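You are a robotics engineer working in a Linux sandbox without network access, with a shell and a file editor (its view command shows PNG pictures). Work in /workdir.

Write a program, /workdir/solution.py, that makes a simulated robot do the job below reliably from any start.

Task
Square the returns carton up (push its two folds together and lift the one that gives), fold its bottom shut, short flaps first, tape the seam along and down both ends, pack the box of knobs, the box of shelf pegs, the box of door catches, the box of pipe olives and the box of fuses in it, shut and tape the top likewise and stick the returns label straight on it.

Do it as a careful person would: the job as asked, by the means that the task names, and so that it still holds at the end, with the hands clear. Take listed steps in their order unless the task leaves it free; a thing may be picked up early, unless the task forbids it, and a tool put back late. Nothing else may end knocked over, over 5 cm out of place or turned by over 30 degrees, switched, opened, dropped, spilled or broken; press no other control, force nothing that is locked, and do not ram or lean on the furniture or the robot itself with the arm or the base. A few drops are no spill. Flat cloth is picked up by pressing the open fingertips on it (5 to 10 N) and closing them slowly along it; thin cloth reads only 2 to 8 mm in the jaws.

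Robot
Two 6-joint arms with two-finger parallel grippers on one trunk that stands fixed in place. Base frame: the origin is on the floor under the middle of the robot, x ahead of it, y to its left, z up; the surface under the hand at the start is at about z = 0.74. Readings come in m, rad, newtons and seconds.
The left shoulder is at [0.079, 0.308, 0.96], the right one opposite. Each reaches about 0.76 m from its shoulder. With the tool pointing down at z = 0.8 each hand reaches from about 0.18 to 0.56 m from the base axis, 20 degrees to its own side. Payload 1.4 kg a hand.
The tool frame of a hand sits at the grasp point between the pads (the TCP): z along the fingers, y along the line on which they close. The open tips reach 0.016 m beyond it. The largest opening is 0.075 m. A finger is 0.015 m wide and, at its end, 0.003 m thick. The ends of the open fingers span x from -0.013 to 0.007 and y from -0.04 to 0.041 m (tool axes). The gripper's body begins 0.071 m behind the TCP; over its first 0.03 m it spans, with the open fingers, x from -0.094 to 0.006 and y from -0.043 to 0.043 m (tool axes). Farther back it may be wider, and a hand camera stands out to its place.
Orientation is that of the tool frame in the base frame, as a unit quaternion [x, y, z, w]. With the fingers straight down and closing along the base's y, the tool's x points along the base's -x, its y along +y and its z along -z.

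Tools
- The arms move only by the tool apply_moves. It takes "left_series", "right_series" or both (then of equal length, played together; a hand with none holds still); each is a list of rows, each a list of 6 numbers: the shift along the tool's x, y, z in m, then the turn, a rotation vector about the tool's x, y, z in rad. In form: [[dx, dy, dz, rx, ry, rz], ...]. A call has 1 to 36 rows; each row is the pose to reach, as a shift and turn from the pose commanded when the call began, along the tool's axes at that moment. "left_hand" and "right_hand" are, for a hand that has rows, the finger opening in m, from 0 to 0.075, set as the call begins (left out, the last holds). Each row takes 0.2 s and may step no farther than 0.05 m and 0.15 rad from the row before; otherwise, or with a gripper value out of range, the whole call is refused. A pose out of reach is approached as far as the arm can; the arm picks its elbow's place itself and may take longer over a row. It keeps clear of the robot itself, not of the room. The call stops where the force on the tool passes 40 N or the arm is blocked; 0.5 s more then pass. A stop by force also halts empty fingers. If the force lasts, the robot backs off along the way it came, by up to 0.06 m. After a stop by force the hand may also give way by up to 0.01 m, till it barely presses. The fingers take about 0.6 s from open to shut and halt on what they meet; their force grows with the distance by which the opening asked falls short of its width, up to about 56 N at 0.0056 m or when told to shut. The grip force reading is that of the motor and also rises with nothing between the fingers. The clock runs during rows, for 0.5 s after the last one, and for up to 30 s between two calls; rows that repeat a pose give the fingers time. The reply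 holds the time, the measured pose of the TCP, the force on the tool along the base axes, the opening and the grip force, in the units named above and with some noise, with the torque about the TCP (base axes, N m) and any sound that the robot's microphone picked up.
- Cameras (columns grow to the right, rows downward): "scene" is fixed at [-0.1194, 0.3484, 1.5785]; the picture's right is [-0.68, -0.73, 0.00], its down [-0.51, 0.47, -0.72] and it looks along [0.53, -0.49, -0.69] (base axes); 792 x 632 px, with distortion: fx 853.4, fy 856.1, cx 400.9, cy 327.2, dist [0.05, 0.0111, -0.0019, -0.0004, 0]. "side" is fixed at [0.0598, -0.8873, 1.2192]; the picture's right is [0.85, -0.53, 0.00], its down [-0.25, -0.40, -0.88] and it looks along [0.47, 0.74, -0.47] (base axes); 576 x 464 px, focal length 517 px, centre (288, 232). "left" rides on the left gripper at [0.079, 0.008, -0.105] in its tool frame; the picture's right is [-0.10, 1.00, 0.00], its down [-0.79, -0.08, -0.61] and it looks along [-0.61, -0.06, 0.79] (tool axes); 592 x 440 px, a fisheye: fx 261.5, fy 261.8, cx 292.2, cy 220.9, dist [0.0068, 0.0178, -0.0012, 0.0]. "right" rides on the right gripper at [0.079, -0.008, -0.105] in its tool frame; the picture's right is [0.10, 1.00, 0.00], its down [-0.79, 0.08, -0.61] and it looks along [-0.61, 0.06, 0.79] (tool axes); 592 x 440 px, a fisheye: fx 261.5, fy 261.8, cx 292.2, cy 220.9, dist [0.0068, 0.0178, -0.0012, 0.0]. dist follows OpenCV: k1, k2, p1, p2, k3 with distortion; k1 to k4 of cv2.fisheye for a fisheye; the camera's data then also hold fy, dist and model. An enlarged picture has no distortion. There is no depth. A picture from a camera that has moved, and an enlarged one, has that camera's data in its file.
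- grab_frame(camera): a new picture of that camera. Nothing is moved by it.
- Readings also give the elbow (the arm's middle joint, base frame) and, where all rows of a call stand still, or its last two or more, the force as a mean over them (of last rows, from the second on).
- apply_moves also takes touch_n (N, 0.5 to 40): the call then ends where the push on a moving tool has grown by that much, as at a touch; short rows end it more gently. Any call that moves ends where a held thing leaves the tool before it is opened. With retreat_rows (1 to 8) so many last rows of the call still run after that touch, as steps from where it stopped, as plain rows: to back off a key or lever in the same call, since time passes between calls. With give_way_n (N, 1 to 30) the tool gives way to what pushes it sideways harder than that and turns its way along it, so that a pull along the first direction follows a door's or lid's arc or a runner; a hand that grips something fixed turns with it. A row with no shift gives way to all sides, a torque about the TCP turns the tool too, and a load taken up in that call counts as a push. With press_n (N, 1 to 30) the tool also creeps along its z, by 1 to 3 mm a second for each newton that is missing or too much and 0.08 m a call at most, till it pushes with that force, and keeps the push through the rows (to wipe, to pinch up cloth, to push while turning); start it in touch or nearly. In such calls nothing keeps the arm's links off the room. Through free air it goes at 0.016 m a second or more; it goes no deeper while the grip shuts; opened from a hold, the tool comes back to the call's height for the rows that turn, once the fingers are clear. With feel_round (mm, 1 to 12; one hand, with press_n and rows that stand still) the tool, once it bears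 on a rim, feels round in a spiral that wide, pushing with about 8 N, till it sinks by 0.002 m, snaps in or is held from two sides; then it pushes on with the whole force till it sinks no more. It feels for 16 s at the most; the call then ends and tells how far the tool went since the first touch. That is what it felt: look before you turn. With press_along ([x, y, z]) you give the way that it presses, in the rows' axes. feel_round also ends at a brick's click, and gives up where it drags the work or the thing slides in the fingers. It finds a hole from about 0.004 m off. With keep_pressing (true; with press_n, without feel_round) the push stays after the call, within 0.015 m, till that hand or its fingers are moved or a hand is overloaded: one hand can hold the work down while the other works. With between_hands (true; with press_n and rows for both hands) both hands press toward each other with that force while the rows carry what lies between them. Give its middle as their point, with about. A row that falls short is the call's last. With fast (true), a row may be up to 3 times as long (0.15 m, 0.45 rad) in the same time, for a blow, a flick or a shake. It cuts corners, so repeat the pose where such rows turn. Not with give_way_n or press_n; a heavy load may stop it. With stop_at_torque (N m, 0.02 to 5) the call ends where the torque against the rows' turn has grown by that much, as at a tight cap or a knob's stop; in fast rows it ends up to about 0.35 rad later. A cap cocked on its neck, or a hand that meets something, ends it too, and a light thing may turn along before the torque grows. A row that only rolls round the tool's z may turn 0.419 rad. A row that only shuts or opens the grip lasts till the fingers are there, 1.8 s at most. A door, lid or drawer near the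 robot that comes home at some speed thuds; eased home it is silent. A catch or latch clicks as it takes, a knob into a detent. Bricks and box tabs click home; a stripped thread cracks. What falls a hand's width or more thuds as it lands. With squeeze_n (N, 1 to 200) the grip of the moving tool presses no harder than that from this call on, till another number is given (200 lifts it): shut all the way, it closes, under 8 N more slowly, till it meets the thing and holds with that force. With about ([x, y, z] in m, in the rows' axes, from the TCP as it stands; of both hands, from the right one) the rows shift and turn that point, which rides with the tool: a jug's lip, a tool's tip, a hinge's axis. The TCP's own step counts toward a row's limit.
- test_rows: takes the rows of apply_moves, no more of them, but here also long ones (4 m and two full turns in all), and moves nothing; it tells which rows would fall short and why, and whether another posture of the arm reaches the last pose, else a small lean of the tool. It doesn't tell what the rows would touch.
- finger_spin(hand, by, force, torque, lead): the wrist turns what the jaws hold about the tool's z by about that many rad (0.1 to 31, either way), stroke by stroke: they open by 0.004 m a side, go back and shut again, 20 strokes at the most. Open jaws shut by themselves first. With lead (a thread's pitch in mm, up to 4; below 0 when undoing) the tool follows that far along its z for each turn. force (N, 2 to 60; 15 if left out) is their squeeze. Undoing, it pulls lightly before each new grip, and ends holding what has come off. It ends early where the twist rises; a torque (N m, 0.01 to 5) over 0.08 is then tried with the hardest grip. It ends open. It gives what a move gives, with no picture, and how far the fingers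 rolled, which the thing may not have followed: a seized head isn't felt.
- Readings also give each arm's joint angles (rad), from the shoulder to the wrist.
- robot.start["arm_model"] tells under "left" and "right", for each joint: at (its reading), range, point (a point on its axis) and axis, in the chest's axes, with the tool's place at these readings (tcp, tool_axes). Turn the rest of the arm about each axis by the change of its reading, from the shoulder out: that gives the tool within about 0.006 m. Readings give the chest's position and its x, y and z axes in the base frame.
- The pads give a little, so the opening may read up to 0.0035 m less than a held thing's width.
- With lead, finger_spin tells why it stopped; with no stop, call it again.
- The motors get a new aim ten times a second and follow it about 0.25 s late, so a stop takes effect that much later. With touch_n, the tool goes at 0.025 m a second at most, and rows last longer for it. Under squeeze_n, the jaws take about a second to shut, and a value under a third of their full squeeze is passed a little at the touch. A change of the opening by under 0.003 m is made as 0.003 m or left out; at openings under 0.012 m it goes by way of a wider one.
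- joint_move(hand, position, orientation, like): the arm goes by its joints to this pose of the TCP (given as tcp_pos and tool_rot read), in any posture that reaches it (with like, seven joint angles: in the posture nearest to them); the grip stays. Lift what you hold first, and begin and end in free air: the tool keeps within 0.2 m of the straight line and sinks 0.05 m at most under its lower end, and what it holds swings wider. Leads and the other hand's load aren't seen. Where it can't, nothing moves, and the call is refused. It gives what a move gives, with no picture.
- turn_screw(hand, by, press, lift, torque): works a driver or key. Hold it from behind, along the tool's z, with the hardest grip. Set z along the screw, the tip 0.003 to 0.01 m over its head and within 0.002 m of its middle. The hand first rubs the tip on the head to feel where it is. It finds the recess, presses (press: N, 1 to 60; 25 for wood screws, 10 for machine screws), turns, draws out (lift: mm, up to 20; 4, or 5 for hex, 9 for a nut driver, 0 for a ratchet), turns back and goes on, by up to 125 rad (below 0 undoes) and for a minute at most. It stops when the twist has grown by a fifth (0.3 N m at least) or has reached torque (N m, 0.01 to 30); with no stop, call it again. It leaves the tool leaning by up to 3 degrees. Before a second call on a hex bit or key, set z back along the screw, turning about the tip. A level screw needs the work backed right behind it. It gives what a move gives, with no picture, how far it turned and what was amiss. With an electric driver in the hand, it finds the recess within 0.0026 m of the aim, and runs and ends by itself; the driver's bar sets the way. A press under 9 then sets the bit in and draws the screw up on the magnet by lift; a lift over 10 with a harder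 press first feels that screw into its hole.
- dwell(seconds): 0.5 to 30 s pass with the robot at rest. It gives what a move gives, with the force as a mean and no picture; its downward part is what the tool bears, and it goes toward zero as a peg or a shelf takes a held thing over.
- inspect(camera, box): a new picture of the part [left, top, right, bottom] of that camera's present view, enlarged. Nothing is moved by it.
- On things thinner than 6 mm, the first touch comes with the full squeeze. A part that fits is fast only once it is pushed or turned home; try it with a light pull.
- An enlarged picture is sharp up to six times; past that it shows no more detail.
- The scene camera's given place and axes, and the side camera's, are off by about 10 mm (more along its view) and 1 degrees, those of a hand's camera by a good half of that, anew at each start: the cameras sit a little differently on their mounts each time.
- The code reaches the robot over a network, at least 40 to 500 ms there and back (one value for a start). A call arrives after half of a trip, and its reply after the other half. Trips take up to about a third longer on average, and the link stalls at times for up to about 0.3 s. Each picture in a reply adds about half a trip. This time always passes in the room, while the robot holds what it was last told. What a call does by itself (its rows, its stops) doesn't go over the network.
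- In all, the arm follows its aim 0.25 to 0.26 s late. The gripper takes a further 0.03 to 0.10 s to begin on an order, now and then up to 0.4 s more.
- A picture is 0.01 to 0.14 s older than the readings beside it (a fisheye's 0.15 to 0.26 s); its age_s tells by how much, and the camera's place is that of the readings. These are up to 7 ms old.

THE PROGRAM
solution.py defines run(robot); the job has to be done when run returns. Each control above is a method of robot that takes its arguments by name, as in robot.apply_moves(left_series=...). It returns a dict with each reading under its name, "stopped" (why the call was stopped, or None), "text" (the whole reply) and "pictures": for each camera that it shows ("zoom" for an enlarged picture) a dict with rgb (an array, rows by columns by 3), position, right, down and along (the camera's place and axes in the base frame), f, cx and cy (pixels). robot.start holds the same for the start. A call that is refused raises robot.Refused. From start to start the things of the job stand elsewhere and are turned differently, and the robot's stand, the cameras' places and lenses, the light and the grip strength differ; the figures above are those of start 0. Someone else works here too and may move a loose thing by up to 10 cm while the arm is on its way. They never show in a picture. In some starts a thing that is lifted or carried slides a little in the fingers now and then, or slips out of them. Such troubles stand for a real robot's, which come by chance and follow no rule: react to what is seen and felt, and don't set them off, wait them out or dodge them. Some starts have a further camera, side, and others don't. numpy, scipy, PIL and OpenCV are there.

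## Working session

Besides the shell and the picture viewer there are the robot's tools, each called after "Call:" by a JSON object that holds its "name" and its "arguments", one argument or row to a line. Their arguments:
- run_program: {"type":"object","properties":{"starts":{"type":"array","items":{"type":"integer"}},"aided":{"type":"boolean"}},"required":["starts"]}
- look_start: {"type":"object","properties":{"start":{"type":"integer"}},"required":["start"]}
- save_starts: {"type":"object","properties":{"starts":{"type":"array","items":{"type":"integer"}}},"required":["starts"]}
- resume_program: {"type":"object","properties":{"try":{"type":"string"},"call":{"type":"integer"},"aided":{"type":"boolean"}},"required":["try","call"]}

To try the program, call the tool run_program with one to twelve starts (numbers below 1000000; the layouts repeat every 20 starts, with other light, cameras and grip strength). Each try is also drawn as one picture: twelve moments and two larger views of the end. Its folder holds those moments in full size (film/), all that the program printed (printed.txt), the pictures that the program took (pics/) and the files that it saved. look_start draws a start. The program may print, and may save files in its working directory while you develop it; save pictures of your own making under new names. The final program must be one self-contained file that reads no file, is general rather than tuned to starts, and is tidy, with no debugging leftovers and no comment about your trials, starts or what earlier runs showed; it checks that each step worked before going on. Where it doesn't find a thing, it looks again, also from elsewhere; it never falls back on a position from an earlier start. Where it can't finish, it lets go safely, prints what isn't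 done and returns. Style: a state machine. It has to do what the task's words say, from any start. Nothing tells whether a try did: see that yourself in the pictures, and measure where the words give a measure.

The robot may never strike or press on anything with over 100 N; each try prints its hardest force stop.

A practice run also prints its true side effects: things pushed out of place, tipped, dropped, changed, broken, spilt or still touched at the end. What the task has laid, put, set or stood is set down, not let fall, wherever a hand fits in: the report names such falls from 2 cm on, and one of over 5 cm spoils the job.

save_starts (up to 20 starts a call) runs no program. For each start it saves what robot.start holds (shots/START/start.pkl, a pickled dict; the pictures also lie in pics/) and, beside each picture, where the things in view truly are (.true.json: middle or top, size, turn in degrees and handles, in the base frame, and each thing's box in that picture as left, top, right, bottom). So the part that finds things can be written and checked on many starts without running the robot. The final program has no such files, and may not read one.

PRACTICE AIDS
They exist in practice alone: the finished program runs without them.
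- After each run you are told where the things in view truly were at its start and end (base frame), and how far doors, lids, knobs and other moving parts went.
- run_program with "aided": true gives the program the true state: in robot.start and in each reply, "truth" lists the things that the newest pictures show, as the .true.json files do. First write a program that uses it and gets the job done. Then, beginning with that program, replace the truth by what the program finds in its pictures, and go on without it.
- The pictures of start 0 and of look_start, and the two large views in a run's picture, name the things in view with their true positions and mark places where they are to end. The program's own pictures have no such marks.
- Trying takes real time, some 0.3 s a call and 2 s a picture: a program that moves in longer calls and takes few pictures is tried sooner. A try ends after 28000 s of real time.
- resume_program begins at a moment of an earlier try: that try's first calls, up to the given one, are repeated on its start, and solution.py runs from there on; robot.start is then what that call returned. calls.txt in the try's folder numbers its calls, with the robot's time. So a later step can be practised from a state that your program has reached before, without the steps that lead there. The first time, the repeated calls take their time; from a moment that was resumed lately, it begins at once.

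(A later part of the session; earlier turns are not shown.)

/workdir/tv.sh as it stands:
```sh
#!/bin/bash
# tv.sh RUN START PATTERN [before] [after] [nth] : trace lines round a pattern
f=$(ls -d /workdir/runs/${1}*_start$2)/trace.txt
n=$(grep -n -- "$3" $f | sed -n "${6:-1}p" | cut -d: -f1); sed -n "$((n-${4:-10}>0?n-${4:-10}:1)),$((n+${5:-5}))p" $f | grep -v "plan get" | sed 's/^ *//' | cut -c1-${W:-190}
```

Call:
{"name": "run_program", "arguments": {
  "starts": [6,17,9,25,22,41,50],
  "aided": true
}}

```text
start 6: the program ran to its end; ended at 118 s after 96 calls; force stops 0; side effects: none; picture: runs/091_start6/film.png
truly, at the start (base frame, m): returns carton middle [0.461, -0.215, 0.742], turned -65.0 degrees; box of knobs middle [0.468, 0.015, 0.758], turned 83.0 degrees; returns carton inside top [0.421, -0.234, 0.828], turned -65.0 degrees; box of shelf pegs middle [0.454, 0.145, 0.755], turned 133.0 degrees; box of door catches middle [0.374, 0.012, 0.757], turned -123.0 degrees; box of pipe olives middle [0.744, -0.113, 0.756], turned 114.0 degrees; box of fuses middle [0.617, -0.077, 0.754], turned -147.0 degrees; returns label middle [0.597, 0.097, 0.815], turned -79.0 degrees; returns carton left bottom flap middle [0.365, -0.221, 0.749], turned to 0.0 degrees (shut 90.0, open 0.0); returns carton front bottom flap middle [0.376, -0.255, 0.742], turned to 0.0 degrees (shut 90.0, open 0.0); returns carton left wall middle [0.446, -0.183, 0.749], turned to 2.0 degrees (shut 90.0, open 0.0); returns carton back bottom flap middle [0.449, -0.408, 0.752], turned to 0.0 degrees (shut 90.0, open 0.0); returns carton right bottom flap middle [0.468, -0.438, 0.745], turned to -0.0 degrees (shut 90.0, open 0.0); returns carton back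 wall middle [0.534, -0.368, 0.752], turned to 178.0 degrees (shut 90.0, open 0.0); returns carton left top flap middle [0.527, -0.144, 0.749], turned to 0.0 degrees (shut 90.0, open 0.0); returns carton front top flap middle [0.546, -0.174, 0.742], turned to 0.0 degrees (shut 90.0, open 0.0)
truly, at the end (base frame, m): returns carton middle [0.461, -0.22, 0.742], turned -64.0 degrees; box of knobs middle [0.427, -0.05, 0.758], turned 84.0 degrees; returns carton inside top [0.421, -0.24, 0.828], turned -64.0 degrees; box of shelf pegs middle [0.454, 0.145, 0.755], turned 133.0 degrees; box of door catches middle [0.374, 0.012, 0.757], turned -123.0 degrees; box of pipe olives middle [0.688, -0.15, 0.756], turned 89.0 degrees; box of fuses middle [0.557, -0.021, 0.754], turned -148.0 degrees; returns label middle [0.597, 0.097, 0.815], turned -79.0 degrees; returns carton left top flap middle [0.526, -0.149, 0.749], turned to 0.0 degrees (shut 90.0, open 0.0); returns carton left wall middle [0.445, -0.189, 0.749], turned to 2.0 degrees (shut 90.0, open 0.0); returns carton front top flap middle [0.545, -0.179, 0.742], turned to 0.0 degrees (shut 90.0, open 0.0); returns carton left bottom flap middle [0.364, -0.228, 0.749], turned to 0.0 degrees (shut 90.0, open 0.0); returns carton front bottom flap middle [0.376, -0.262, 0.742], turned to 0.0 degrees (shut 90.0, open 0.0); label feeder middle [0.623, 0.102, 0.777], turned -79.0 degrees; returns carton back top flap middle [0.62, -0.331, 0.752], turned to 0.0 degrees (shut 90.0, open 0.0); returns carton back wall middle [0.536, -0.373, 0.752], turned to 178.0 degrees (shut 90.0, open 0.0)
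truly, parts that move: returns carton left bottom flap turns from 90 (shut) to 0 (open) degrees: 0 at the start, 0 to 0 on the way, 0 at the end; returns carton front bottom flap turns from 90 (shut) to 0 (open) degrees: 0 at the start, 0 to 0 on the way, 0 at the end; returns carton left wall turns from 90 (shut) to 0 (open) degrees: 2 at the start, 2 to 2 on the way, 2 at the end; returns carton back bottom flap turns from 90 (shut) to 0 (open) degrees: 0 at the start, 0 to 0 on the way, 0 at the end; returns carton right bottom flap turns from 90 (shut) to 0 (open) degrees: -0 at the start, -0 to -0 on the way, -0 at the end; returns carton back wall turns from 90 (shut) to 0 (open) degrees: 178 at the start, 178 to 178 on the way, 178 at the end; returns carton left top flap turns from 90 (shut) to 0 (open) degrees: 0 at the start, 0 to 0 on the way, 0 at the end; returns carton front top flap turns from 90 (shut) to 0 (open) degrees: 0 at the start, 0 to 0 on the way, 0 at the end

start 17: the program ran to its end; ended at 97 s after 91 calls; force stops 0; side effects: none; picture: runs/091_start17/film.png
truly, at the start (base frame, m): returns carton middle [0.447, -0.21, 0.742], turned -112.0 degrees; box of knobs middle [0.358, -0.005, 0.758], turned 20.0 degrees; returns carton inside top [0.405, -0.193, 0.828], turned -112.0 degrees; box of shelf pegs middle [0.379, 0.255, 0.755], turned 99.0 degrees; box of door catches middle [0.392, 0.149, 0.757], turned 47.0 degrees; box of pipe olives middle [0.539, 0.011, 0.756], turned -6.0 degrees; box of fuses middle [0.666, 0.023, 0.754], turned -21.0 degrees; returns label middle [0.53, 0.148, 0.815], turned -66.0 degrees; returns carton front bottom flap middle [0.36, -0.175, 0.742], turned to 0.0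 degrees (shut 90.0, open 0.0); returns carton left bottom flap middle [0.377, -0.144, 0.749], turned to 0.0 degrees (shut 90.0, open 0.0); returns carton back bottom flap middle [0.295, -0.332, 0.752], turned to 0.0 degrees (shut 90.0, open 0.0); returns carton left wall middle [0.46, -0.178, 0.749], turned to 2.0 degrees (shut 90.0, open 0.0); returns carton back wall middle [0.382, -0.367, 0.752], turned to 178.0 degrees (shut 90.0, open 0.0); returns carton right bottom flap middle [0.285, -0.366, 0.745], turned to -0.0 degrees (shut 90.0, open 0.0); returns carton right wall middle [0.368, -0.4, 0.745], turned to 2.0 degrees (shut 90.0, open 0.0); returns carton front top flap middle [0.533, -0.246, 0.742], turned to 0.0 degrees (shut 90.0, open 0.0)
truly, at the end (base frame, m): returns carton middle [0.447, -0.21, 0.742], turned -112.0 degrees; box of knobs middle [0.319, 0.034, 0.758], turned 20.0 degrees; returns carton inside top [0.405, -0.193, 0.828], turned -112.0 degrees; box of shelf pegs middle [0.379, 0.255, 0.755], turned 99.0 degrees; box of door catches middle [0.392, 0.149, 0.757], turned 47.0 degrees; box of pipe olives middle [0.465, 0.055, 0.756], turned -6.0 degrees; box of fuses middle [0.654, 0.022, 0.754], turned -22.0 degrees; returns label middle [0.53, 0.148, 0.815], turned -66.0 degrees; returns carton left bottom flap middle [0.377, -0.144, 0.749], turned to 0.0 degrees (shut 90.0, open 0.0); red tape gun middle [0.451, -0.62, 0.769], turned 11.0 degrees; returns carton front bottom flap middle [0.36, -0.175, 0.742], turned to 0.0 degrees (shut 90.0, open 0.0); returns carton left wall middle [0.46, -0.178, 0.749], turned to 2.0 degrees (shut 90.0, open 0.0); label feeder middle [0.553, 0.159, 0.777], turned -66.0 degrees; returns carton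 right top flap middle [0.452, -0.434, 0.745], turned to -0.0 degrees (shut 90.0, open 0.0); returns carton right wall middle [0.368, -0.4, 0.745], turned to 2.0 degrees (shut 90.0, open 0.0); returns carton back top flap middle [0.469, -0.403, 0.752], turned to 0.0 degrees (shut 90.0, open 0.0)
truly, parts that move: returns carton front bottom flap turns from 90 (shut) to 0 (open) degrees: 0 at the start, 0 to 0 on the way, 0 at the end; returns carton left bottom flap turns from 90 (shut) to 0 (open) degrees: 0 at the start, 0 to 0 on the way, 0 at the end; returns carton back bottom flap turns from 90 (shut) to 0 (open) degrees: 0 at the start, 0 to 0 on the way, 0 at the end; returns carton left wall turns from 90 (shut) to 0 (open) degrees: 2 at the start, 2 to 2 on the way, 2 at the end; returns carton back wall turns from 90 (shut) to 0 (open) degrees: 178 at the start, 178 to 178 on the way, 178 at the end; returns carton right bottom flap turns from 90 (shut) to 0 (open) degrees: -0 at the start, -0 to -0 on the way, -0 at the end; returns carton right wall turns from 90 (shut) to 0 (open) degrees: 2 at the start, 2 to 2 on the way, 2 at the end; returns carton front top flap turns from 90 (shut) to 0 (open) degrees: 0 at the start, 0 to 0 on the way, 0 at the end

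start 9: the program ran to its end; ended at 112 s after 93 calls; force stops 0; side effects: none; picture: runs/091_start9/film.png
truly, at the start (base frame, m): returns carton middle [0.443, -0.173, 0.742], turned -94.0 degrees; box of knobs middle [0.452, 0.019, 0.758], turned 102.0 degrees; returns carton inside top [0.398, -0.17, 0.828], turned -94.0 degrees; box of shelf pegs middle [0.37, 0.151, 0.755], turned 1.0 degrees; box of door catches middle [0.395, 0.24, 0.757], turned 126.0 degrees; box of pipe olives middle [0.707, -0.035, 0.756], turned 94.0 degrees; box of fuses middle [0.623, 0.043, 0.754], turned -170.0 degrees; returns label middle [0.567, 0.215, 0.815], turned -95.0 degrees; returns carton front bottom flap middle [0.349, -0.166, 0.742], turned to 0.0 degrees (shut 90.0, open 0.0); returns carton left bottom flap middle [0.356, -0.132, 0.749], turned to 0.0 degrees (shut 90.0, open 0.0); returns carton back bottom flap middle [0.337, -0.336, 0.752], turned to 0.0 degrees (shut 90.0, open 0.0); returns carton left wall middle [0.445, -0.138, 0.749], turned to 2.0 degrees (shut 90.0, open 0.0); returns carton back wall middle [0.431, -0.343, 0.752], turned to 178.0 degrees (shut 90.0, open 0.0); returns carton right bottom flap middle [0.338, -0.371, 0.745], turned to -0.0 degrees (shut 90.0, open 0.0); returns carton right wall middle [0.428, -0.378, 0.745], turned to 2.0 degrees (shut 90.0, open 0.0); returns carton front top flap middle [0.536, -0.18, 0.742], turned to 0.0 degrees (shut 90.0, open 0.0)
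truly, at the end (base frame, m): returns carton middle [0.443, -0.173, 0.742], turned -94.0 degrees; box of knobs middle [0.372, 0.042, 0.758], turned 102.0 degrees; returns carton inside top [0.398, -0.17, 0.828], turned -94.0 degrees; box of shelf pegs middle [0.37, 0.151, 0.755], turned 1.0 degrees; box of door catches middle [0.395, 0.24, 0.757], turned 126.0 degrees; box of pipe olives middle [0.632, -0.055, 0.756], turned 91.0 degrees; box of fuses middle [0.548, 0.085, 0.754], turned -170.0 degrees; returns label middle [0.567, 0.215, 0.815], turned -95.0 degrees; returns carton back wall middle [0.431, -0.343, 0.752], turned to 178.0 degrees (shut 90.0, open 0.0); returns carton back bottom flap middle [0.337, -0.336, 0.752], turned to 0.0 degrees (shut 90.0, open 0.0); returns carton right wall middle [0.428, -0.378, 0.745], turned to 2.0 degrees (shut 90.0, open 0.0); returns carton left bottom flap middle [0.356, -0.132, 0.749], turned to 0.0 degrees (shut 90.0, open 0.0); returns carton right bottom flap middle [0.338, -0.371, 0.745], turned to -0.0 degrees (shut 90.0, open 0.0); returns carton back top flap middle [0.524, -0.349, 0.752], turned to 0.0 degrees (shut 90.0, open 0.0); returns carton left wall middle [0.445, -0.138, 0.749], turned to 2.0 degrees (shut 90.0, open 0.0); returns carton front bottom flap middle [0.349, -0.166, 0.742], turned to 0.0 degrees (shut 90.0, open 0.0)
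truly, parts that move: returns carton front bottom flap turns from 90 (shut) to 0 (open) degrees: 0 at the start, 0 to 0 on the way, 0 at the end; returns carton left bottom flap turns from 90 (shut) to 0 (open) degrees: 0 at the start, 0 to 0 on the way, 0 at the end; returns carton back bottom flap turns from 90 (shut) to 0 (open) degrees: 0 at the start, 0 to 0 on the way, 0 at the end; returns carton left wall turns from 90 (shut) to 0 (open) degrees: 2 at the start, 2 to 2 on the way, 2 at the end; returns carton back wall turns from 90 (shut) to 0 (open) degrees: 178 at the start, 178 to 178 on the way, 178 at the end; returns carton right bottom flap turns from 90 (shut) to 0 (open) degrees: -0 at the start, -0 to -0 on the way, -0 at the end; returns carton right wall turns from 90 (shut) to 0 (open) degrees: 2 at the start, 2 to 2 on the way, 2 at the end; returns carton front top flap turns from 90 (shut) to 0 (open) degrees: 0 at the start, 0 to 0 on the way, 0 at the end

start 25: the program ran to its end; ended at 212 s after 136 calls; force stops 0; side effects: none; picture: runs/091_start25/film.png
truly, at the start (base frame, m): returns carton middle [0.425, -0.195, 0.742], turned -90.0 degrees; box of knobs middle [0.269, 0.078, 0.758], turned -95.0 degrees; returns carton inside top [0.38, -0.195, 0.828], turned -90.0 degrees; box of shelf pegs middle [0.381, 0.075, 0.755], turned -163.0 degrees; box of door catches middle [0.388, 0.18, 0.757], turned 10.0 degrees; box of pipe olives middle [0.635, -0.014, 0.756], turned 130.0 degrees; box of fuses middle [0.55, -0.007, 0.754], turned 2.0 degrees; returns label middle [0.53, 0.105, 0.815], turned -90.0 degrees; returns carton left bottom flap middle [0.335, -0.16, 0.749], turned to 0.0 degrees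 (shut 90.0, open 0.0); returns carton front bottom flap middle [0.331, -0.195, 0.742], turned to 0.0 degrees (shut 90.0, open 0.0); returns carton left wall middle [0.425, -0.16, 0.749], turned to 2.0 degrees (shut 90.0, open 0.0); returns carton back bottom flap middle [0.331, -0.365, 0.752], turned to 0.0 degrees (shut 90.0, open 0.0); returns carton back wall middle [0.425, -0.365, 0.752], turned to 178.0 degrees (shut 90.0, open 0.0); returns carton left top flap middle [0.515, -0.16, 0.749], turned to 0.0 degrees (shut 90.0, open 0.0); returns carton right bottom flap middle [0.335, -0.4, 0.745], turned to -0.0 degrees (shut 90.0, open 0.0); returns carton front top flap middle [0.519, -0.195, 0.742], turned to 0.0 degrees (shut 90.0, open 0.0)
truly, at the end (base frame, m): returns carton middle [0.389, -0.196, 0.742], turned -99.0 degrees; box of knobs middle [0.269, 0.078, 0.758], turned -95.0 degrees; returns carton inside top [0.345, -0.188, 0.828], turned -99.0 degrees; box of shelf pegs middle [0.381, 0.075, 0.755], turned -163.0 degrees; box of door catches middle [0.388, 0.18, 0.757], turned 10.0 degrees; box of pipe olives middle [0.281, -0.55, 0.756], turned 90.0 degrees; box of fuses middle [0.302, -0.77, 0.754], turned -2.0 degrees; returns label middle [0.53, 0.105, 0.815], turned -90.0 degrees; returns carton back bottom flap middle [0.269, -0.348, 0.752], turned to 0.0 degrees (shut 90.0, open 0.0); returns carton right bottom flap middle [0.267, -0.384, 0.745], turned to -0.0 degrees (shut 90.0, open 0.0); returns carton back wall middle [0.362, -0.363, 0.752], turned to 178.0 degrees (shut 90.0, open 0.0); returns carton right wall middle [0.356, -0.398, 0.745], turned to 2.0 degrees (shut 90.0, open 0.0); returns carton front bottom flap middle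 [0.296, -0.181, 0.742], turned to 0.0 degrees (shut 90.0, open 0.0); returns carton left bottom flap middle [0.306, -0.147, 0.749], turned to 0.0 degrees (shut 90.0, open 0.0); returns carton left wall middle [0.394, -0.161, 0.749], turned to 2.0 degrees (shut 90.0, open 0.0); returns carton back top flap middle [0.454, -0.378, 0.752], turned to 0.0 degrees (shut 90.0, open 0.0)
truly, parts that move: returns carton left bottom flap turns from 90 (shut) to 0 (open) degrees: 0 at the start, 0 to 0 on the way, 0 at the end; returns carton front bottom flap turns from 90 (shut) to 0 (open) degrees: 0 at the start, 0 to 0 on the way, 0 at the end; returns carton left wall turns from 90 (shut) to 0 (open) degrees: 2 at the start, 2 to 2 on the way, 2 at the end; returns carton back bottom flap turns from 90 (shut) to 0 (open) degrees: 0 at the start, 0 to 0 on the way, 0 at the end; returns carton back wall turns from 90 (shut) to 0 (open) degrees: 178 at the start, 178 to 178 on the way, 178 at the end; returns carton left top flap turns from 90 (shut) to 0 (open) degrees: 0 at the start, 0 to 0 on the way, 0 at the end; returns carton right bottom flap turns from 90 (shut) to 0 (open) degrees: -0 at the start, -0 to -0 on the way, -0 at the end; returns carton front top flap turns from 90 (shut) to 0 (open) degrees: 0 at the start, 0 to 0 on the way, 0 at the end

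start 22: the program ran to its end; ended at 239 s after 149 calls; force stops 0; side effects: none; picture: runs/091_start22/film.png
truly, at the start (base frame, m): returns carton middle [0.492, -0.187, 0.742], turned -71.0 degrees; box of knobs middle [0.366, -0.014, 0.758], turned 0.0 degrees; returns carton inside top [0.45, -0.201, 0.828], turned -71.0 degrees; box of shelf pegs middle [0.457, 0.068, 0.755], turned -19.0 degrees; box of door catches middle [0.416, 0.155, 0.757], turned 171.0 degrees; box of pipe olives middle [0.362, 0.07, 0.756], turned -69.0 degrees; box of fuses middle [0.649, -0.008, 0.754], turned 135.0 degrees; returns label middle [0.606, 0.123, 0.815], turned -64.0 degrees; returns carton left bottom flap middle [0.396, -0.182, 0.749], turned to 0.0 degrees (shut 90.0, open 0.0); returns carton front bottom flap middle [0.403, -0.217, 0.742], turned to 0.0 degrees (shut 90.0, open 0.0); returns carton left wall middle [0.481, -0.153, 0.749], turned to 2.0 degrees (shut 90.0, open 0.0); returns carton back bottom flap middle [0.457, -0.378, 0.752], turned to 0.0 degrees (shut 90.0, open 0.0); returns carton right bottom flap middle [0.472, -0.41, 0.745], turned to -0.0 degrees (shut 90.0, open 0.0); returns carton back wall middle [0.546, -0.348, 0.752], turned to 178.0 degrees (shut 90.0, open 0.0); returns carton left top flap middle [0.566, -0.125, 0.749], turned to 0.0 degrees (shut 90.0, open 0.0); returns carton front top flap middle [0.581, -0.157, 0.742], turned to 0.0 degrees (shut 90.0, open 0.0)
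truly, at the end (base frame, m): returns carton middle [0.478, -0.209, 0.742], turned -75.0 degrees; box of knobs middle [0.313, -0.531, 0.758], turned -90.0 degrees; returns carton inside top [0.435, -0.22, 0.828], turned -75.0 degrees; box of shelf pegs middle [0.457, 0.068, 0.755], turned -19.0 degrees; box of door catches middle [0.416, 0.155, 0.757], turned 171.0 degrees; box of pipe olives middle [0.362, 0.07, 0.756], turned -69.0 degrees; box of fuses middle [0.333, -0.653, 0.754], turned 91.0 degrees; returns label middle [0.606, 0.123, 0.815], turned -64.0 degrees; returns carton back bottom flap middle [0.432, -0.397, 0.752], turned to 0.0 degrees (shut 90.0, open 0.0); returns carton back wall middle [0.523, -0.373, 0.752], turned to 178.0 degrees (shut 90.0, open 0.0); returns carton left bottom flap middle [0.382, -0.198, 0.749], turned to 0.0 degrees (shut 90.0, open 0.0); returns carton right bottom flap middle [0.445, -0.43, 0.745], turned to -0.0 degrees (shut 90.0, open 0.0); returns carton right wall middle [0.532, -0.407, 0.745], turned to 2.0 degrees (shut 90.0, open 0.0); returns carton front bottom flap middle [0.388, -0.233, 0.742], turned to 0.0 degrees (shut 90.0, open 0.0); returns carton left wall middle [0.469, -0.175, 0.749], turned to 2.0 degrees (shut 90.0, open 0.0); returns carton back top flap middle [0.613, -0.348, 0.752], turned to 0.0 degrees (shut 90.0, open 0.0)
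truly, parts that move: returns carton left bottom flap turns from 90 (shut) to 0 (open) degrees: 0 at the start, 0 to 0 on the way, 0 at the end; returns carton front bottom flap turns from 90 (shut) to 0 (open) degrees: 0 at the start, 0 to 0 on the way, 0 at the end; returns carton left wall turns from 90 (shut) to 0 (open) degrees: 2 at the start, 2 to 2 on the way, 2 at the end; returns carton back bottom flap turns from 90 (shut) to 0 (open) degrees: 0 at the start, 0 to 0 on the way, 0 at the end; returns carton right bottom flap turns from 90 (shut) to 0 (open) degrees: -0 at the start, -0 to -0 on the way, -0 at the end; returns carton back wall turns from 90 (shut) to 0 (open) degrees: 178 at the start, 178 to 178 on the way, 178 at the end; returns carton left top flap turns from 90 (shut) to 0 (open) degrees: 0 at the start, 0 to 0 on the way, 0 at the end; returns carton front top flap turns from 90 (shut) to 0 (open) degrees: 0 at the start, 0 to 0 on the way, 0 at the end

start 41: the program ran to its end; ended at 181 s after 171 calls; force stops 0; side effects: none; picture: runs/091_start41/film.png
truly, at the start (base frame, m): returns carton middle [0.477, -0.344, 0.742], turned -82.0 degrees; box of knobs middle [0.54, -0.133, 0.758], turned 134.0 degrees; returns carton inside top [0.433, -0.35, 0.828], turned -82.0 degrees; box of shelf pegs middle [0.439, 0.0, 0.755], turned -163.0 degrees; box of door catches middle [0.485, 0.133, 0.757], turned -170.0 degrees; box of pipe olives middle [0.576, -0.022, 0.756], turned -120.0 degrees; box of fuses middle [0.682, -0.095, 0.754], turned -15.0 degrees; returns label middle [0.672, 0.044, 0.815], turned -76.0 degrees; returns carton left bottom flap middle [0.383, -0.321, 0.749], turned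 to 0.0 degrees (shut 90.0, open 0.0); returns carton front bottom flap middle [0.384, -0.357, 0.742], turned to 0.0 degrees (shut 90.0, open 0.0); returns carton left wall middle [0.472, -0.309, 0.749], turned to 2.0 degrees (shut 90.0, open 0.0); returns carton left top flap middle [0.561, -0.297, 0.749], turned to 0.0 degrees (shut 90.0, open 0.0); returns carton front top flap middle [0.57, -0.331, 0.742], turned to 0.0 degrees (shut 90.0, open 0.0); returns carton back bottom flap middle [0.407, -0.525, 0.752], turned to 0.0 degrees (shut 90.0, open 0.0); returns carton back wall middle [0.5, -0.512, 0.752], turned to 178.0 degrees (shut 90.0, open 0.0); returns carton right bottom flap middle [0.415, -0.559, 0.745], turned to -0.0 degrees (shut 90.0, open 0.0)
truly, at the end (base frame, m): returns carton middle [0.483, -0.341, 0.742], turned -80.0 degrees; box of knobs middle [0.391, 0.161, 0.758], turned -90.0 degrees; returns carton inside top [0.439, -0.348, 0.828], turned -80.0 degrees; box of shelf pegs middle [0.406, 0.043, 0.755], turned 150.0 degrees; box of door catches middle [0.485, 0.133, 0.757], turned -170.0 degrees; box of pipe olives middle [0.668, -0.286, 0.756], turned -150.0 degrees; box of fuses middle [0.689, -0.389, 0.754], turned -1.0 degrees; returns label middle [0.672, 0.044, 0.815], turned -76.0 degrees; returns carton left wall middle [0.477, -0.306, 0.749], turned to 2.0 degrees (shut 90.0, open 0.0); returns carton left bottom flap middle [0.388, -0.321, 0.749], turned to 0.0 degrees (shut 90.0, open 0.0); returns carton back bottom flap middle [0.419, -0.524, 0.752], turned to 0.0 degrees (shut 90.0, open 0.0); returns carton back wall middle [0.511, -0.508, 0.752], turned to 178.0 degrees (shut 90.0, open 0.0); returns carton front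 bottom flap middle [0.39, -0.356, 0.742], turned to 0.0 degrees (shut 90.0, open 0.0); returns carton left top flap middle [0.566, -0.291, 0.749], turned to 0.0 degrees (shut 90.0, open 0.0); returns carton right bottom flap middle [0.428, -0.558, 0.745], turned to -0.0 degrees (shut 90.0, open 0.0); returns carton right wall middle [0.517, -0.543, 0.745], turned to 2.0 degrees (shut 90.0, open 0.0)
truly, parts that move: returns carton left bottom flap turns from 90 (shut) to 0 (open) degrees: 0 at the start, 0 to 0 on the way, 0 at the end; returns carton front bottom flap turns from 90 (shut) to 0 (open) degrees: 0 at the start, 0 to 0 on the way, 0 at the end; returns carton left wall turns from 90 (shut) to 0 (open) degrees: 2 at the start, 2 to 2 on the way, 2 at the end; returns carton left top flap turns from 90 (shut) to 0 (open) degrees: 0 at the start, 0 to 0 on the way, 0 at the end; returns carton front top flap turns from 90 (shut) to 0 (open) degrees: 0 at the start, 0 to 0 on the way, 0 at the end; returns carton back bottom flap turns from 90 (shut) to 0 (open) degrees: 0 at the start, 0 to 0 on the way, 0 at the end; returns carton back wall turns from 90 (shut) to 0 (open) degrees: 178 at the start, 178 to 178 on the way, 178 at the end; returns carton right bottom flap turns from 90 (shut) to 0 (open) degrees: -0 at the start, -0 to -0 on the way, -0 at the end

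start 50: the program ran to its end; ended at 179 s after 120 calls; force stops 0; side effects: none; picture: runs/091_start50/film.png
truly, at the start (base frame, m): returns carton middle [0.425, -0.195, 0.742], turned -90.0 degrees; box of knobs middle [0.285, 0.142, 0.758], turned -66.0 degrees; returns carton inside top [0.38, -0.195, 0.828], turned -90.0 degrees; box of shelf pegs middle [0.41, 0.079, 0.755], turned -4.0 degrees; box of door catches middle [0.398, 0.206, 0.757], turned 108.0 degrees; box of pipe olives middle [0.445, -0.005, 0.756], turned -5.0 degrees; box of fuses middle [0.608, -0.047, 0.754], turned 23.0 degrees; returns label middle [0.53, 0.105, 0.815], turned -90.0 degrees; returns carton left bottom flap middle [0.335, -0.16, 0.749], turned to 0.0 degrees (shut 90.0, open 0.0); returns carton front bottom flap middle [0.331, -0.195, 0.742], turned to 0.0 degrees (shut 90.0, open 0.0); label feeder middle [0.556, 0.105, 0.777], turned -90.0 degrees; returns carton left wall middle [0.425, -0.16, 0.749], turned to 2.0 degrees (shut 90.0, open 0.0); returns carton back bottom flap middle [0.331, -0.365, 0.752], turned to 0.0 degrees (shut 90.0, open 0.0); returns carton left top flap middle [0.515, -0.16, 0.749], turned to 0.0 degrees (shut 90.0, open 0.0); returns carton front top flap middle [0.519, -0.195, 0.742], turned to 0.0 degrees (shut 90.0, open 0.0); returns carton back wall middle [0.425, -0.365, 0.752], turned to 178.0 degrees (shut 90.0, open 0.0)
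truly, at the end (base frame, m): box of knobs middle [0.285, 0.142, 0.758], turned -66.0 degrees; returns carton inside top [0.383, -0.197, 0.828], turned -86.0 degrees; box of shelf pegs middle [0.41, 0.079, 0.755], turned -4.0 degrees; box of door catches middle [0.398, 0.206, 0.757], turned 108.0 degrees; box of pipe olives middle [0.322, 0.012, 0.756], turned -150.0 degrees; box of fuses middle [0.283, -0.773, 0.754], turned 0.0 degrees; returns label middle [0.53, 0.105, 0.815], turned -90.0 degrees; returns carton back wall middle [0.438, -0.364, 0.752], turned to 178.0 degrees (shut 90.0, open 0.0); returns carton back bottom flap middle [0.344, -0.37, 0.752], turned to 0.0 degrees (shut 90.0, open 0.0); returns carton right wall middle [0.44, -0.399, 0.745], turned to 2.0 degrees (shut 90.0, open 0.0); returns carton right bottom flap middle [0.35, -0.405, 0.745], turned to -0.0 degrees (shut 90.0, open 0.0); returns carton back top flap middle [0.531, -0.358, 0.752], turned to 0.0 degrees (shut 90.0, open 0.0); returns carton right top flap middle [0.53, -0.394, 0.745], turned to -0.0 degrees (shut 90.0, open 0.0); returns carton front bottom flap middle [0.333, -0.2, 0.742], turned to 0.0 degrees (shut 90.0, open 0.0); returns carton left wall middle [0.425, -0.159, 0.749], turned to 2.0 degrees (shut 90.0, open 0.0); returns carton front top flap middle [0.521, -0.189, 0.742], turned to 0.0 degrees (shut 90.0, open 0.0)
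truly, parts that move: returns carton left bottom flap turns from 90 (shut) to 0 (open) degrees: 0 at the start, 0 to 0 on the way, 0 at the end; returns carton front bottom flap turns from 90 (shut) to 0 (open) degrees: 0 at the start, 0 to 0 on the way, 0 at the end; returns carton left wall turns from 90 (shut) to 0 (open) degrees: 2 at the start, 2 to 2 on the way, 2 at the end; returns carton back bottom flap turns from 90 (shut) to 0 (open) degrees: 0 at the start, 0 to 0 on the way, 0 at the end; returns carton left top flap turns from 90 (shut) to 0 (open) degrees: 0 at the start, 0 to 0 on the way, 0 at the end; returns carton front top flap turns from 90 (shut) to 0 (open) degrees: 0 at the start, 0 to 0 on the way, 0 at the end; returns carton back wall turns from 90 (shut) to 0 (open) degrees: 178 at the start, 178 to 178 on the way, 178 at the end; returns carton right wall turns from 90 (shut) to 0 (open) degrees: 2 at the start, 2 to 2 on the way, 2 at the end
```

```bash
cd /workdir; for s in 6 17 9 25 22 41 50; do echo "== $s"; grep -h "MOVED\|!!!\|  tow" runs/091_start$s/trace.txt | cut -c1-220; done
```

```text
== 6
  tow pipe olives right [ 0.742 -0.113  0.756] [ 0.668 -0.156  0.756] [ 0.84  0.23 -0.5 ] [-0.26  0.96 -0.  ]
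MOVED pipe olives [-0.054 -0.041  0.   ] 27.0
  tow fuses left [ 0.614 -0.079  0.754] [ 0.554 -0.019  0.754] [ 0.46 -0.45 -0.77] [ 0.7   0.71 -0.  ]
MOVED fuses [-0.059  0.057  0.   ] 0.0
  tow knobs right [0.467 0.014 0.758] [ 0.425 -0.059  0.758] [ 0.51  0.39 -0.77] [-0.61 -0.47 -0.64]
MOVED knobs [-0.042 -0.067  0.   ] 3.0
== 17
  tow fuses left [0.666 0.024 0.754] [0.626 0.024 0.754] [ 0.64 -0.29 -0.71] [ 0.41  0.91 -0.  ]
MOVED fuses [-0.012  0.003  0.   ] 1.0
  tow pipe olives left [0.539 0.012 0.756] [0.465 0.055 0.756] [ 0.55 -0.33 -0.77] [ 0.52  0.86 -0.  ]
MOVED pipe olives [-0.075  0.045  0.   ] 1.0
  tow knobs left [ 0.357 -0.005  0.758] [0.315 0.037 0.758] [ 0.35 -0.36 -0.87] [-0.6   0.62 -0.5 ]
MOVED knobs [-0.04   0.039  0.   ] 0.0
== 9
  tow pipe olives right [ 0.709 -0.036  0.756] [ 0.627 -0.058  0.756] [ 0.85  0.18 -0.5 ] [-0.21  0.98 -0.  ]
MOVED pipe olives [-0.078 -0.017  0.   ] 2.0
  tow fuses left [0.625 0.042 0.754] [0.551 0.085 0.754] [ 0.58 -0.27 -0.77] [ 0.42  0.91 -0.  ]
MOVED fuses [-0.077  0.042  0.   ] 1.0
  tow knobs left [0.452 0.018 0.758] [0.37  0.04  0.758] [ 0.52 -0.38 -0.77] [-0.62  0.45 -0.64]
MOVED knobs [-0.08   0.022  0.   ] 0.0
== 25
!!! the left hand doesn't get down round the fuses
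  tow carton [ 0.422 -0.193  0.74 ] -90.0 [ 0.372 -0.193  0.74 ] -104.0 [(np.float64(-0.08), array([ 0.09, -0.24, -0.97]), array([ 0.93,  0.36, -0.  ])), (np.float64(0.22), array([ 0.21, -0.16, -0.97]), array([-0.77,  0.
MOVED carton wanted (-0.05, 0.0) -14 got [-0.036 -0.001  0.   ] -9.0
== 22
  tow carton [ 0.493 -0.189  0.74 ] -72.0 [ 0.533 -0.229  0.74 ] -64.0 [(np.float64(-0.08), array([ 0.18, -0.38, -0.91]), array([ 0.91,  0.42, -0.  ])), (np.float64(0.22), array([ 0.22, -0.13, -0.97]), array([ 0.52,  0.8
MOVED carton wanted (0.04, -0.04) 8 got [ 0.02  -0.022  0.   ] 5.0
  tow carton [ 0.513 -0.211  0.74 ] -67.0 [ 0.463 -0.211  0.74 ] -81.0 [(np.float64(-0.08), array([ 0.17, -0.39, -0.91]), array([ 0.91,  0.4 , -0.  ])), (np.float64(0.22), array([ 0.22, -0.14, -0.97]), array([ 0.53,  0.8
MOVED carton wanted (-0.05, 0.0) -14 got [-0.035 -0.001  0.   ] -9.0
== 41
  tow carton [ 0.474 -0.342  0.74 ] -82.0 [ 0.424 -0.362  0.74 ] -92.0 [(np.float64(-0.08), array([ 0.41, -0.57, -0.71]), array([ 0.81,  0.58, -0.  ])), (np.float64(0.22), array([ 0.17, -0.2 , -0.97]), array([-0.62,  0.7
MOVED carton wanted (-0.05, -0.02) -10 got [-0.038 -0.015  0.   ] -8.0
  tow carton [ 0.436 -0.357  0.74 ] -91.0 [ 0.486 -0.337  0.74 ] -79.0 [(np.float64(-0.08), array([ 0.39, -0.59, -0.71]), array([-0.84, -0.55, -0.  ])), (np.float64(0.22), array([ 0.14, -0.22, -0.97]), array([-0.83, -0.5
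MOVED carton wanted (0.05, 0.02) 12 got [0.045 0.018 0.   ] 10.0
== 50
  tow carton [ 0.422 -0.194  0.74 ] -90.0 [ 0.372 -0.214  0.74 ] -100.0 [(np.float64(-0.08), array([ 0.09, -0.24, -0.97]), array([ 0.93,  0.36, -0.  ])), (np.float64(0.22), array([ 0.21, -0.16, -0.97]), array([-0.77,  0.
MOVED carton wanted (-0.05, -0.02) -10 got [-0.041 -0.018  0.   ] -7.0
  tow carton [ 0.38  -0.212  0.74 ] -97.0 [ 0.43  -0.192  0.74 ] -85.0 [(np.float64(-0.08), array([ 0.08, -0.25, -0.97]), array([-0.95, -0.3 , -0.  ])), (np.float64(0.22), array([ 0.19, -0.18, -0.97]), array([-0.7 ,  0.6
MOVED carton wanted (0.05, 0.02) 12 got [0.044 0.018 0.   ] 11.0
```

```bash
cd /workdir; W=210 ./tv.sh 091 25 "get down" 22 3; W=210 ./tv.sh 091 17 "MOVED fuses" 16 0
```

```text
[51] t=76.0 r p=[627,-14,768] e=[-1,0,-1] a=0 F=[-3,-3,0] w=59/14
[52] t=77.4 r p=[611,-25,808] e=[-3,1,-7] a=1 F=[5,2,-1] w=59/13
[54] t=81.2 r p=[287,-48,812] e=[0,-2,-3] a=0 F=[1,0,-1] w=59/13
[55] t=82.7 r p=[278,-31,777] e=[0,-1,1] a=0 F=[0,0,0] w=59/14
[56] t=84.0 r p=[279,-28,774] e=[1,2,9] a=1 F=[-1,-4,7] w=59/14
[57] t=85.5 r p=[275,-32,764] e=[-3,-1,-1] a=1 F=[0,0,1] w=75
[58] t=87.4 r p=[290,-53,832] e=[-1,0,-1] a=0 F=[0,0,-1] w=75
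see confirm pipe olives [60] sc+ri share 0.78 m 0.89 n 40 0.78 p [ 0.277 -0.023  0.757] yaw -151.2 TRUE [0.28, -0.03, 0.756] -150.0 0
shuttle fuses by left lean 28 skew 24 to [0.335 0.255 0.754] -150.0
[62] t=92.4 r p=[391,-329,920] e=[0,0,0] a=0 F=[1,0,-1] w=75
[64] t=97.7 l p=[483,157,885] e=[0,0,0] a=0 F=[-1,0,0] w=66
[66] t=101.6 l p=[533,-11,834] e=[1,0,2] a=1 F=[-2,2,0] w=66
see confirm fuses [68] sc+le share 1.00 m 1.05 n 28 1.00 p [ 0.548 -0.01   0.756] yaw 0.8 TRUE [0.548, -0.008, 0.754] 1.0 0
[69] t=104.0 l p=[540,-14,806] e=[1,0,3] a=0 F=[-1,1,1] w=66
[70] t=105.3 l p=[539,-13,800] e=[-1,1,-3] a=0 F=[-2,3,0] w=66
[71] t=106.6 l p=[539,-13,798] e=[0,1,-5] a=0 F=[2,-1,0] w=66
[72] t=107.9 l p=[538,-12,798] e=[-1,2,-5] a=0 F=[-1,0,-1] w=66
[73] t=109.4 l p=[549,-12,775] e=[0,-2,11] a=1 F=[-4,2,2] w=66
[74] t=110.7 l p=[551,-11,775] e=[3,-1,11] a=2 F=[-4,1,6] w=66
[75] t=112.0 l p=[551,-11,775] e=[3,-2,11] a=2 F=[-4,3,7] w=66
[76] t=113.3 l p=[552,-11,775] e=[4,-1,11] a=2 F=[-3,1,10] w=66
[77] t=114.8 l p=[531,-6,775] e=[-6,9,-37] a=4 F=[2,-2,-1] w=66
!!! the left hand doesn't get down round the fuses
[78] t=116.2 l p=[525,-5,757] e=[-6,1,-18] a=3 F=[-2,-1,4] w=66 r p=[392,-330,921] e=[0,0,0] a=0 F=[-1,1,0] w=75
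[79] t=117.9 l p=[523,-2,758] e=[-8,4,-17] a=4 F=[-5,3,2] w=74 r p=[392,-330,922] e=[0,0,0] a=0 F=[0,0,0] w=75
[80] t=119.4 l p=[507,-14,790] e=[-6,2,-30] a=4 F=[4,-3,-1] w=74
tow fuses left [0.666 0.024 0.754] [0.626 0.024 0.754] [ 0.64 -0.29 -0.71] [ 0.41  0.91 -0.  ]
[44] t=53.6 l p=[664,27,825] e=[0,2,11] a=1 q=0.84/0.82 F=[2,-1,1] w=0
see confirm fuses [47] sc+si+le share 0.87 m 0.96 n 60 0.89/0.82 p [0.667 0.026 0.749] yaw 159.5 TRUE [0.666, 0.023, 0.754] -21.0 0
[48] t=55.6 l p=[665,27,799] e=[0,0,7] a=1 F=[-3,2,1] w=0
[49] t=56.7 l p=[665,27,799] e=[0,0,7] a=1 F=[0,1,0] w=0
[50] t=57.8 l p=[664,27,785] e=[-2,0,-6] a=0 q=0.85/0.80 F=[-3,1,1] w=0
[51] t=58.8 l p=[664,27,785] e=[-1,0,-6] a=0 q=0.84/0.80 F=[-3,2,1] w=0
[52] t=60.0 l p=[666,28,791] e=[1,1,-1] a=0 q=0.81/0.79 F=[-4,1,1] w=0
[53] t=61.0 l p=[666,28,791] e=[1,0,0] a=0 q=0.81/0.79 F=[-2,1,0] w=0
[54] t=62.3 l p=[667,27,777] e=[2,0,3] a=0 q=0.81/0.79 F=[0,1,0] w=0
[55] t=64.2 l p=[667,28,777] e=[2,0,-2] a=0 q=0.80/0.81 F=[2,-1,2] w=0
[56] t=66.0 l p=[629,25,778] e=[4,-2,-2] a=1 F=[3,0,3] w=0
[57] t=67.9 l p=[633,24,822] e=[4,-1,-6] a=0 F=[0,0,-1] w=0
see confirm fuses [60] sc+si+le share 0.25 m 0.45 n 63 0.15/0.43 p [0.625 0.029 0.754] yaw 156.7 TRUE [0.654, 0.022, 0.754] -22.0 0
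[62] t=70.7 l p=[527,109,979] e=[-1,-2,-2] a=0 F=[1,-1,1] w=0
see find fuses [65] sc+si+le share 0.55 m 0.73 n 44 0.50/0.59 p [0.654 0.028 0.754] yaw 157.5 TRUE [0.654, 0.022, 0.754] -22.0 0
MOVED fuses [-0.012  0.003  0.   ] 1.0
```

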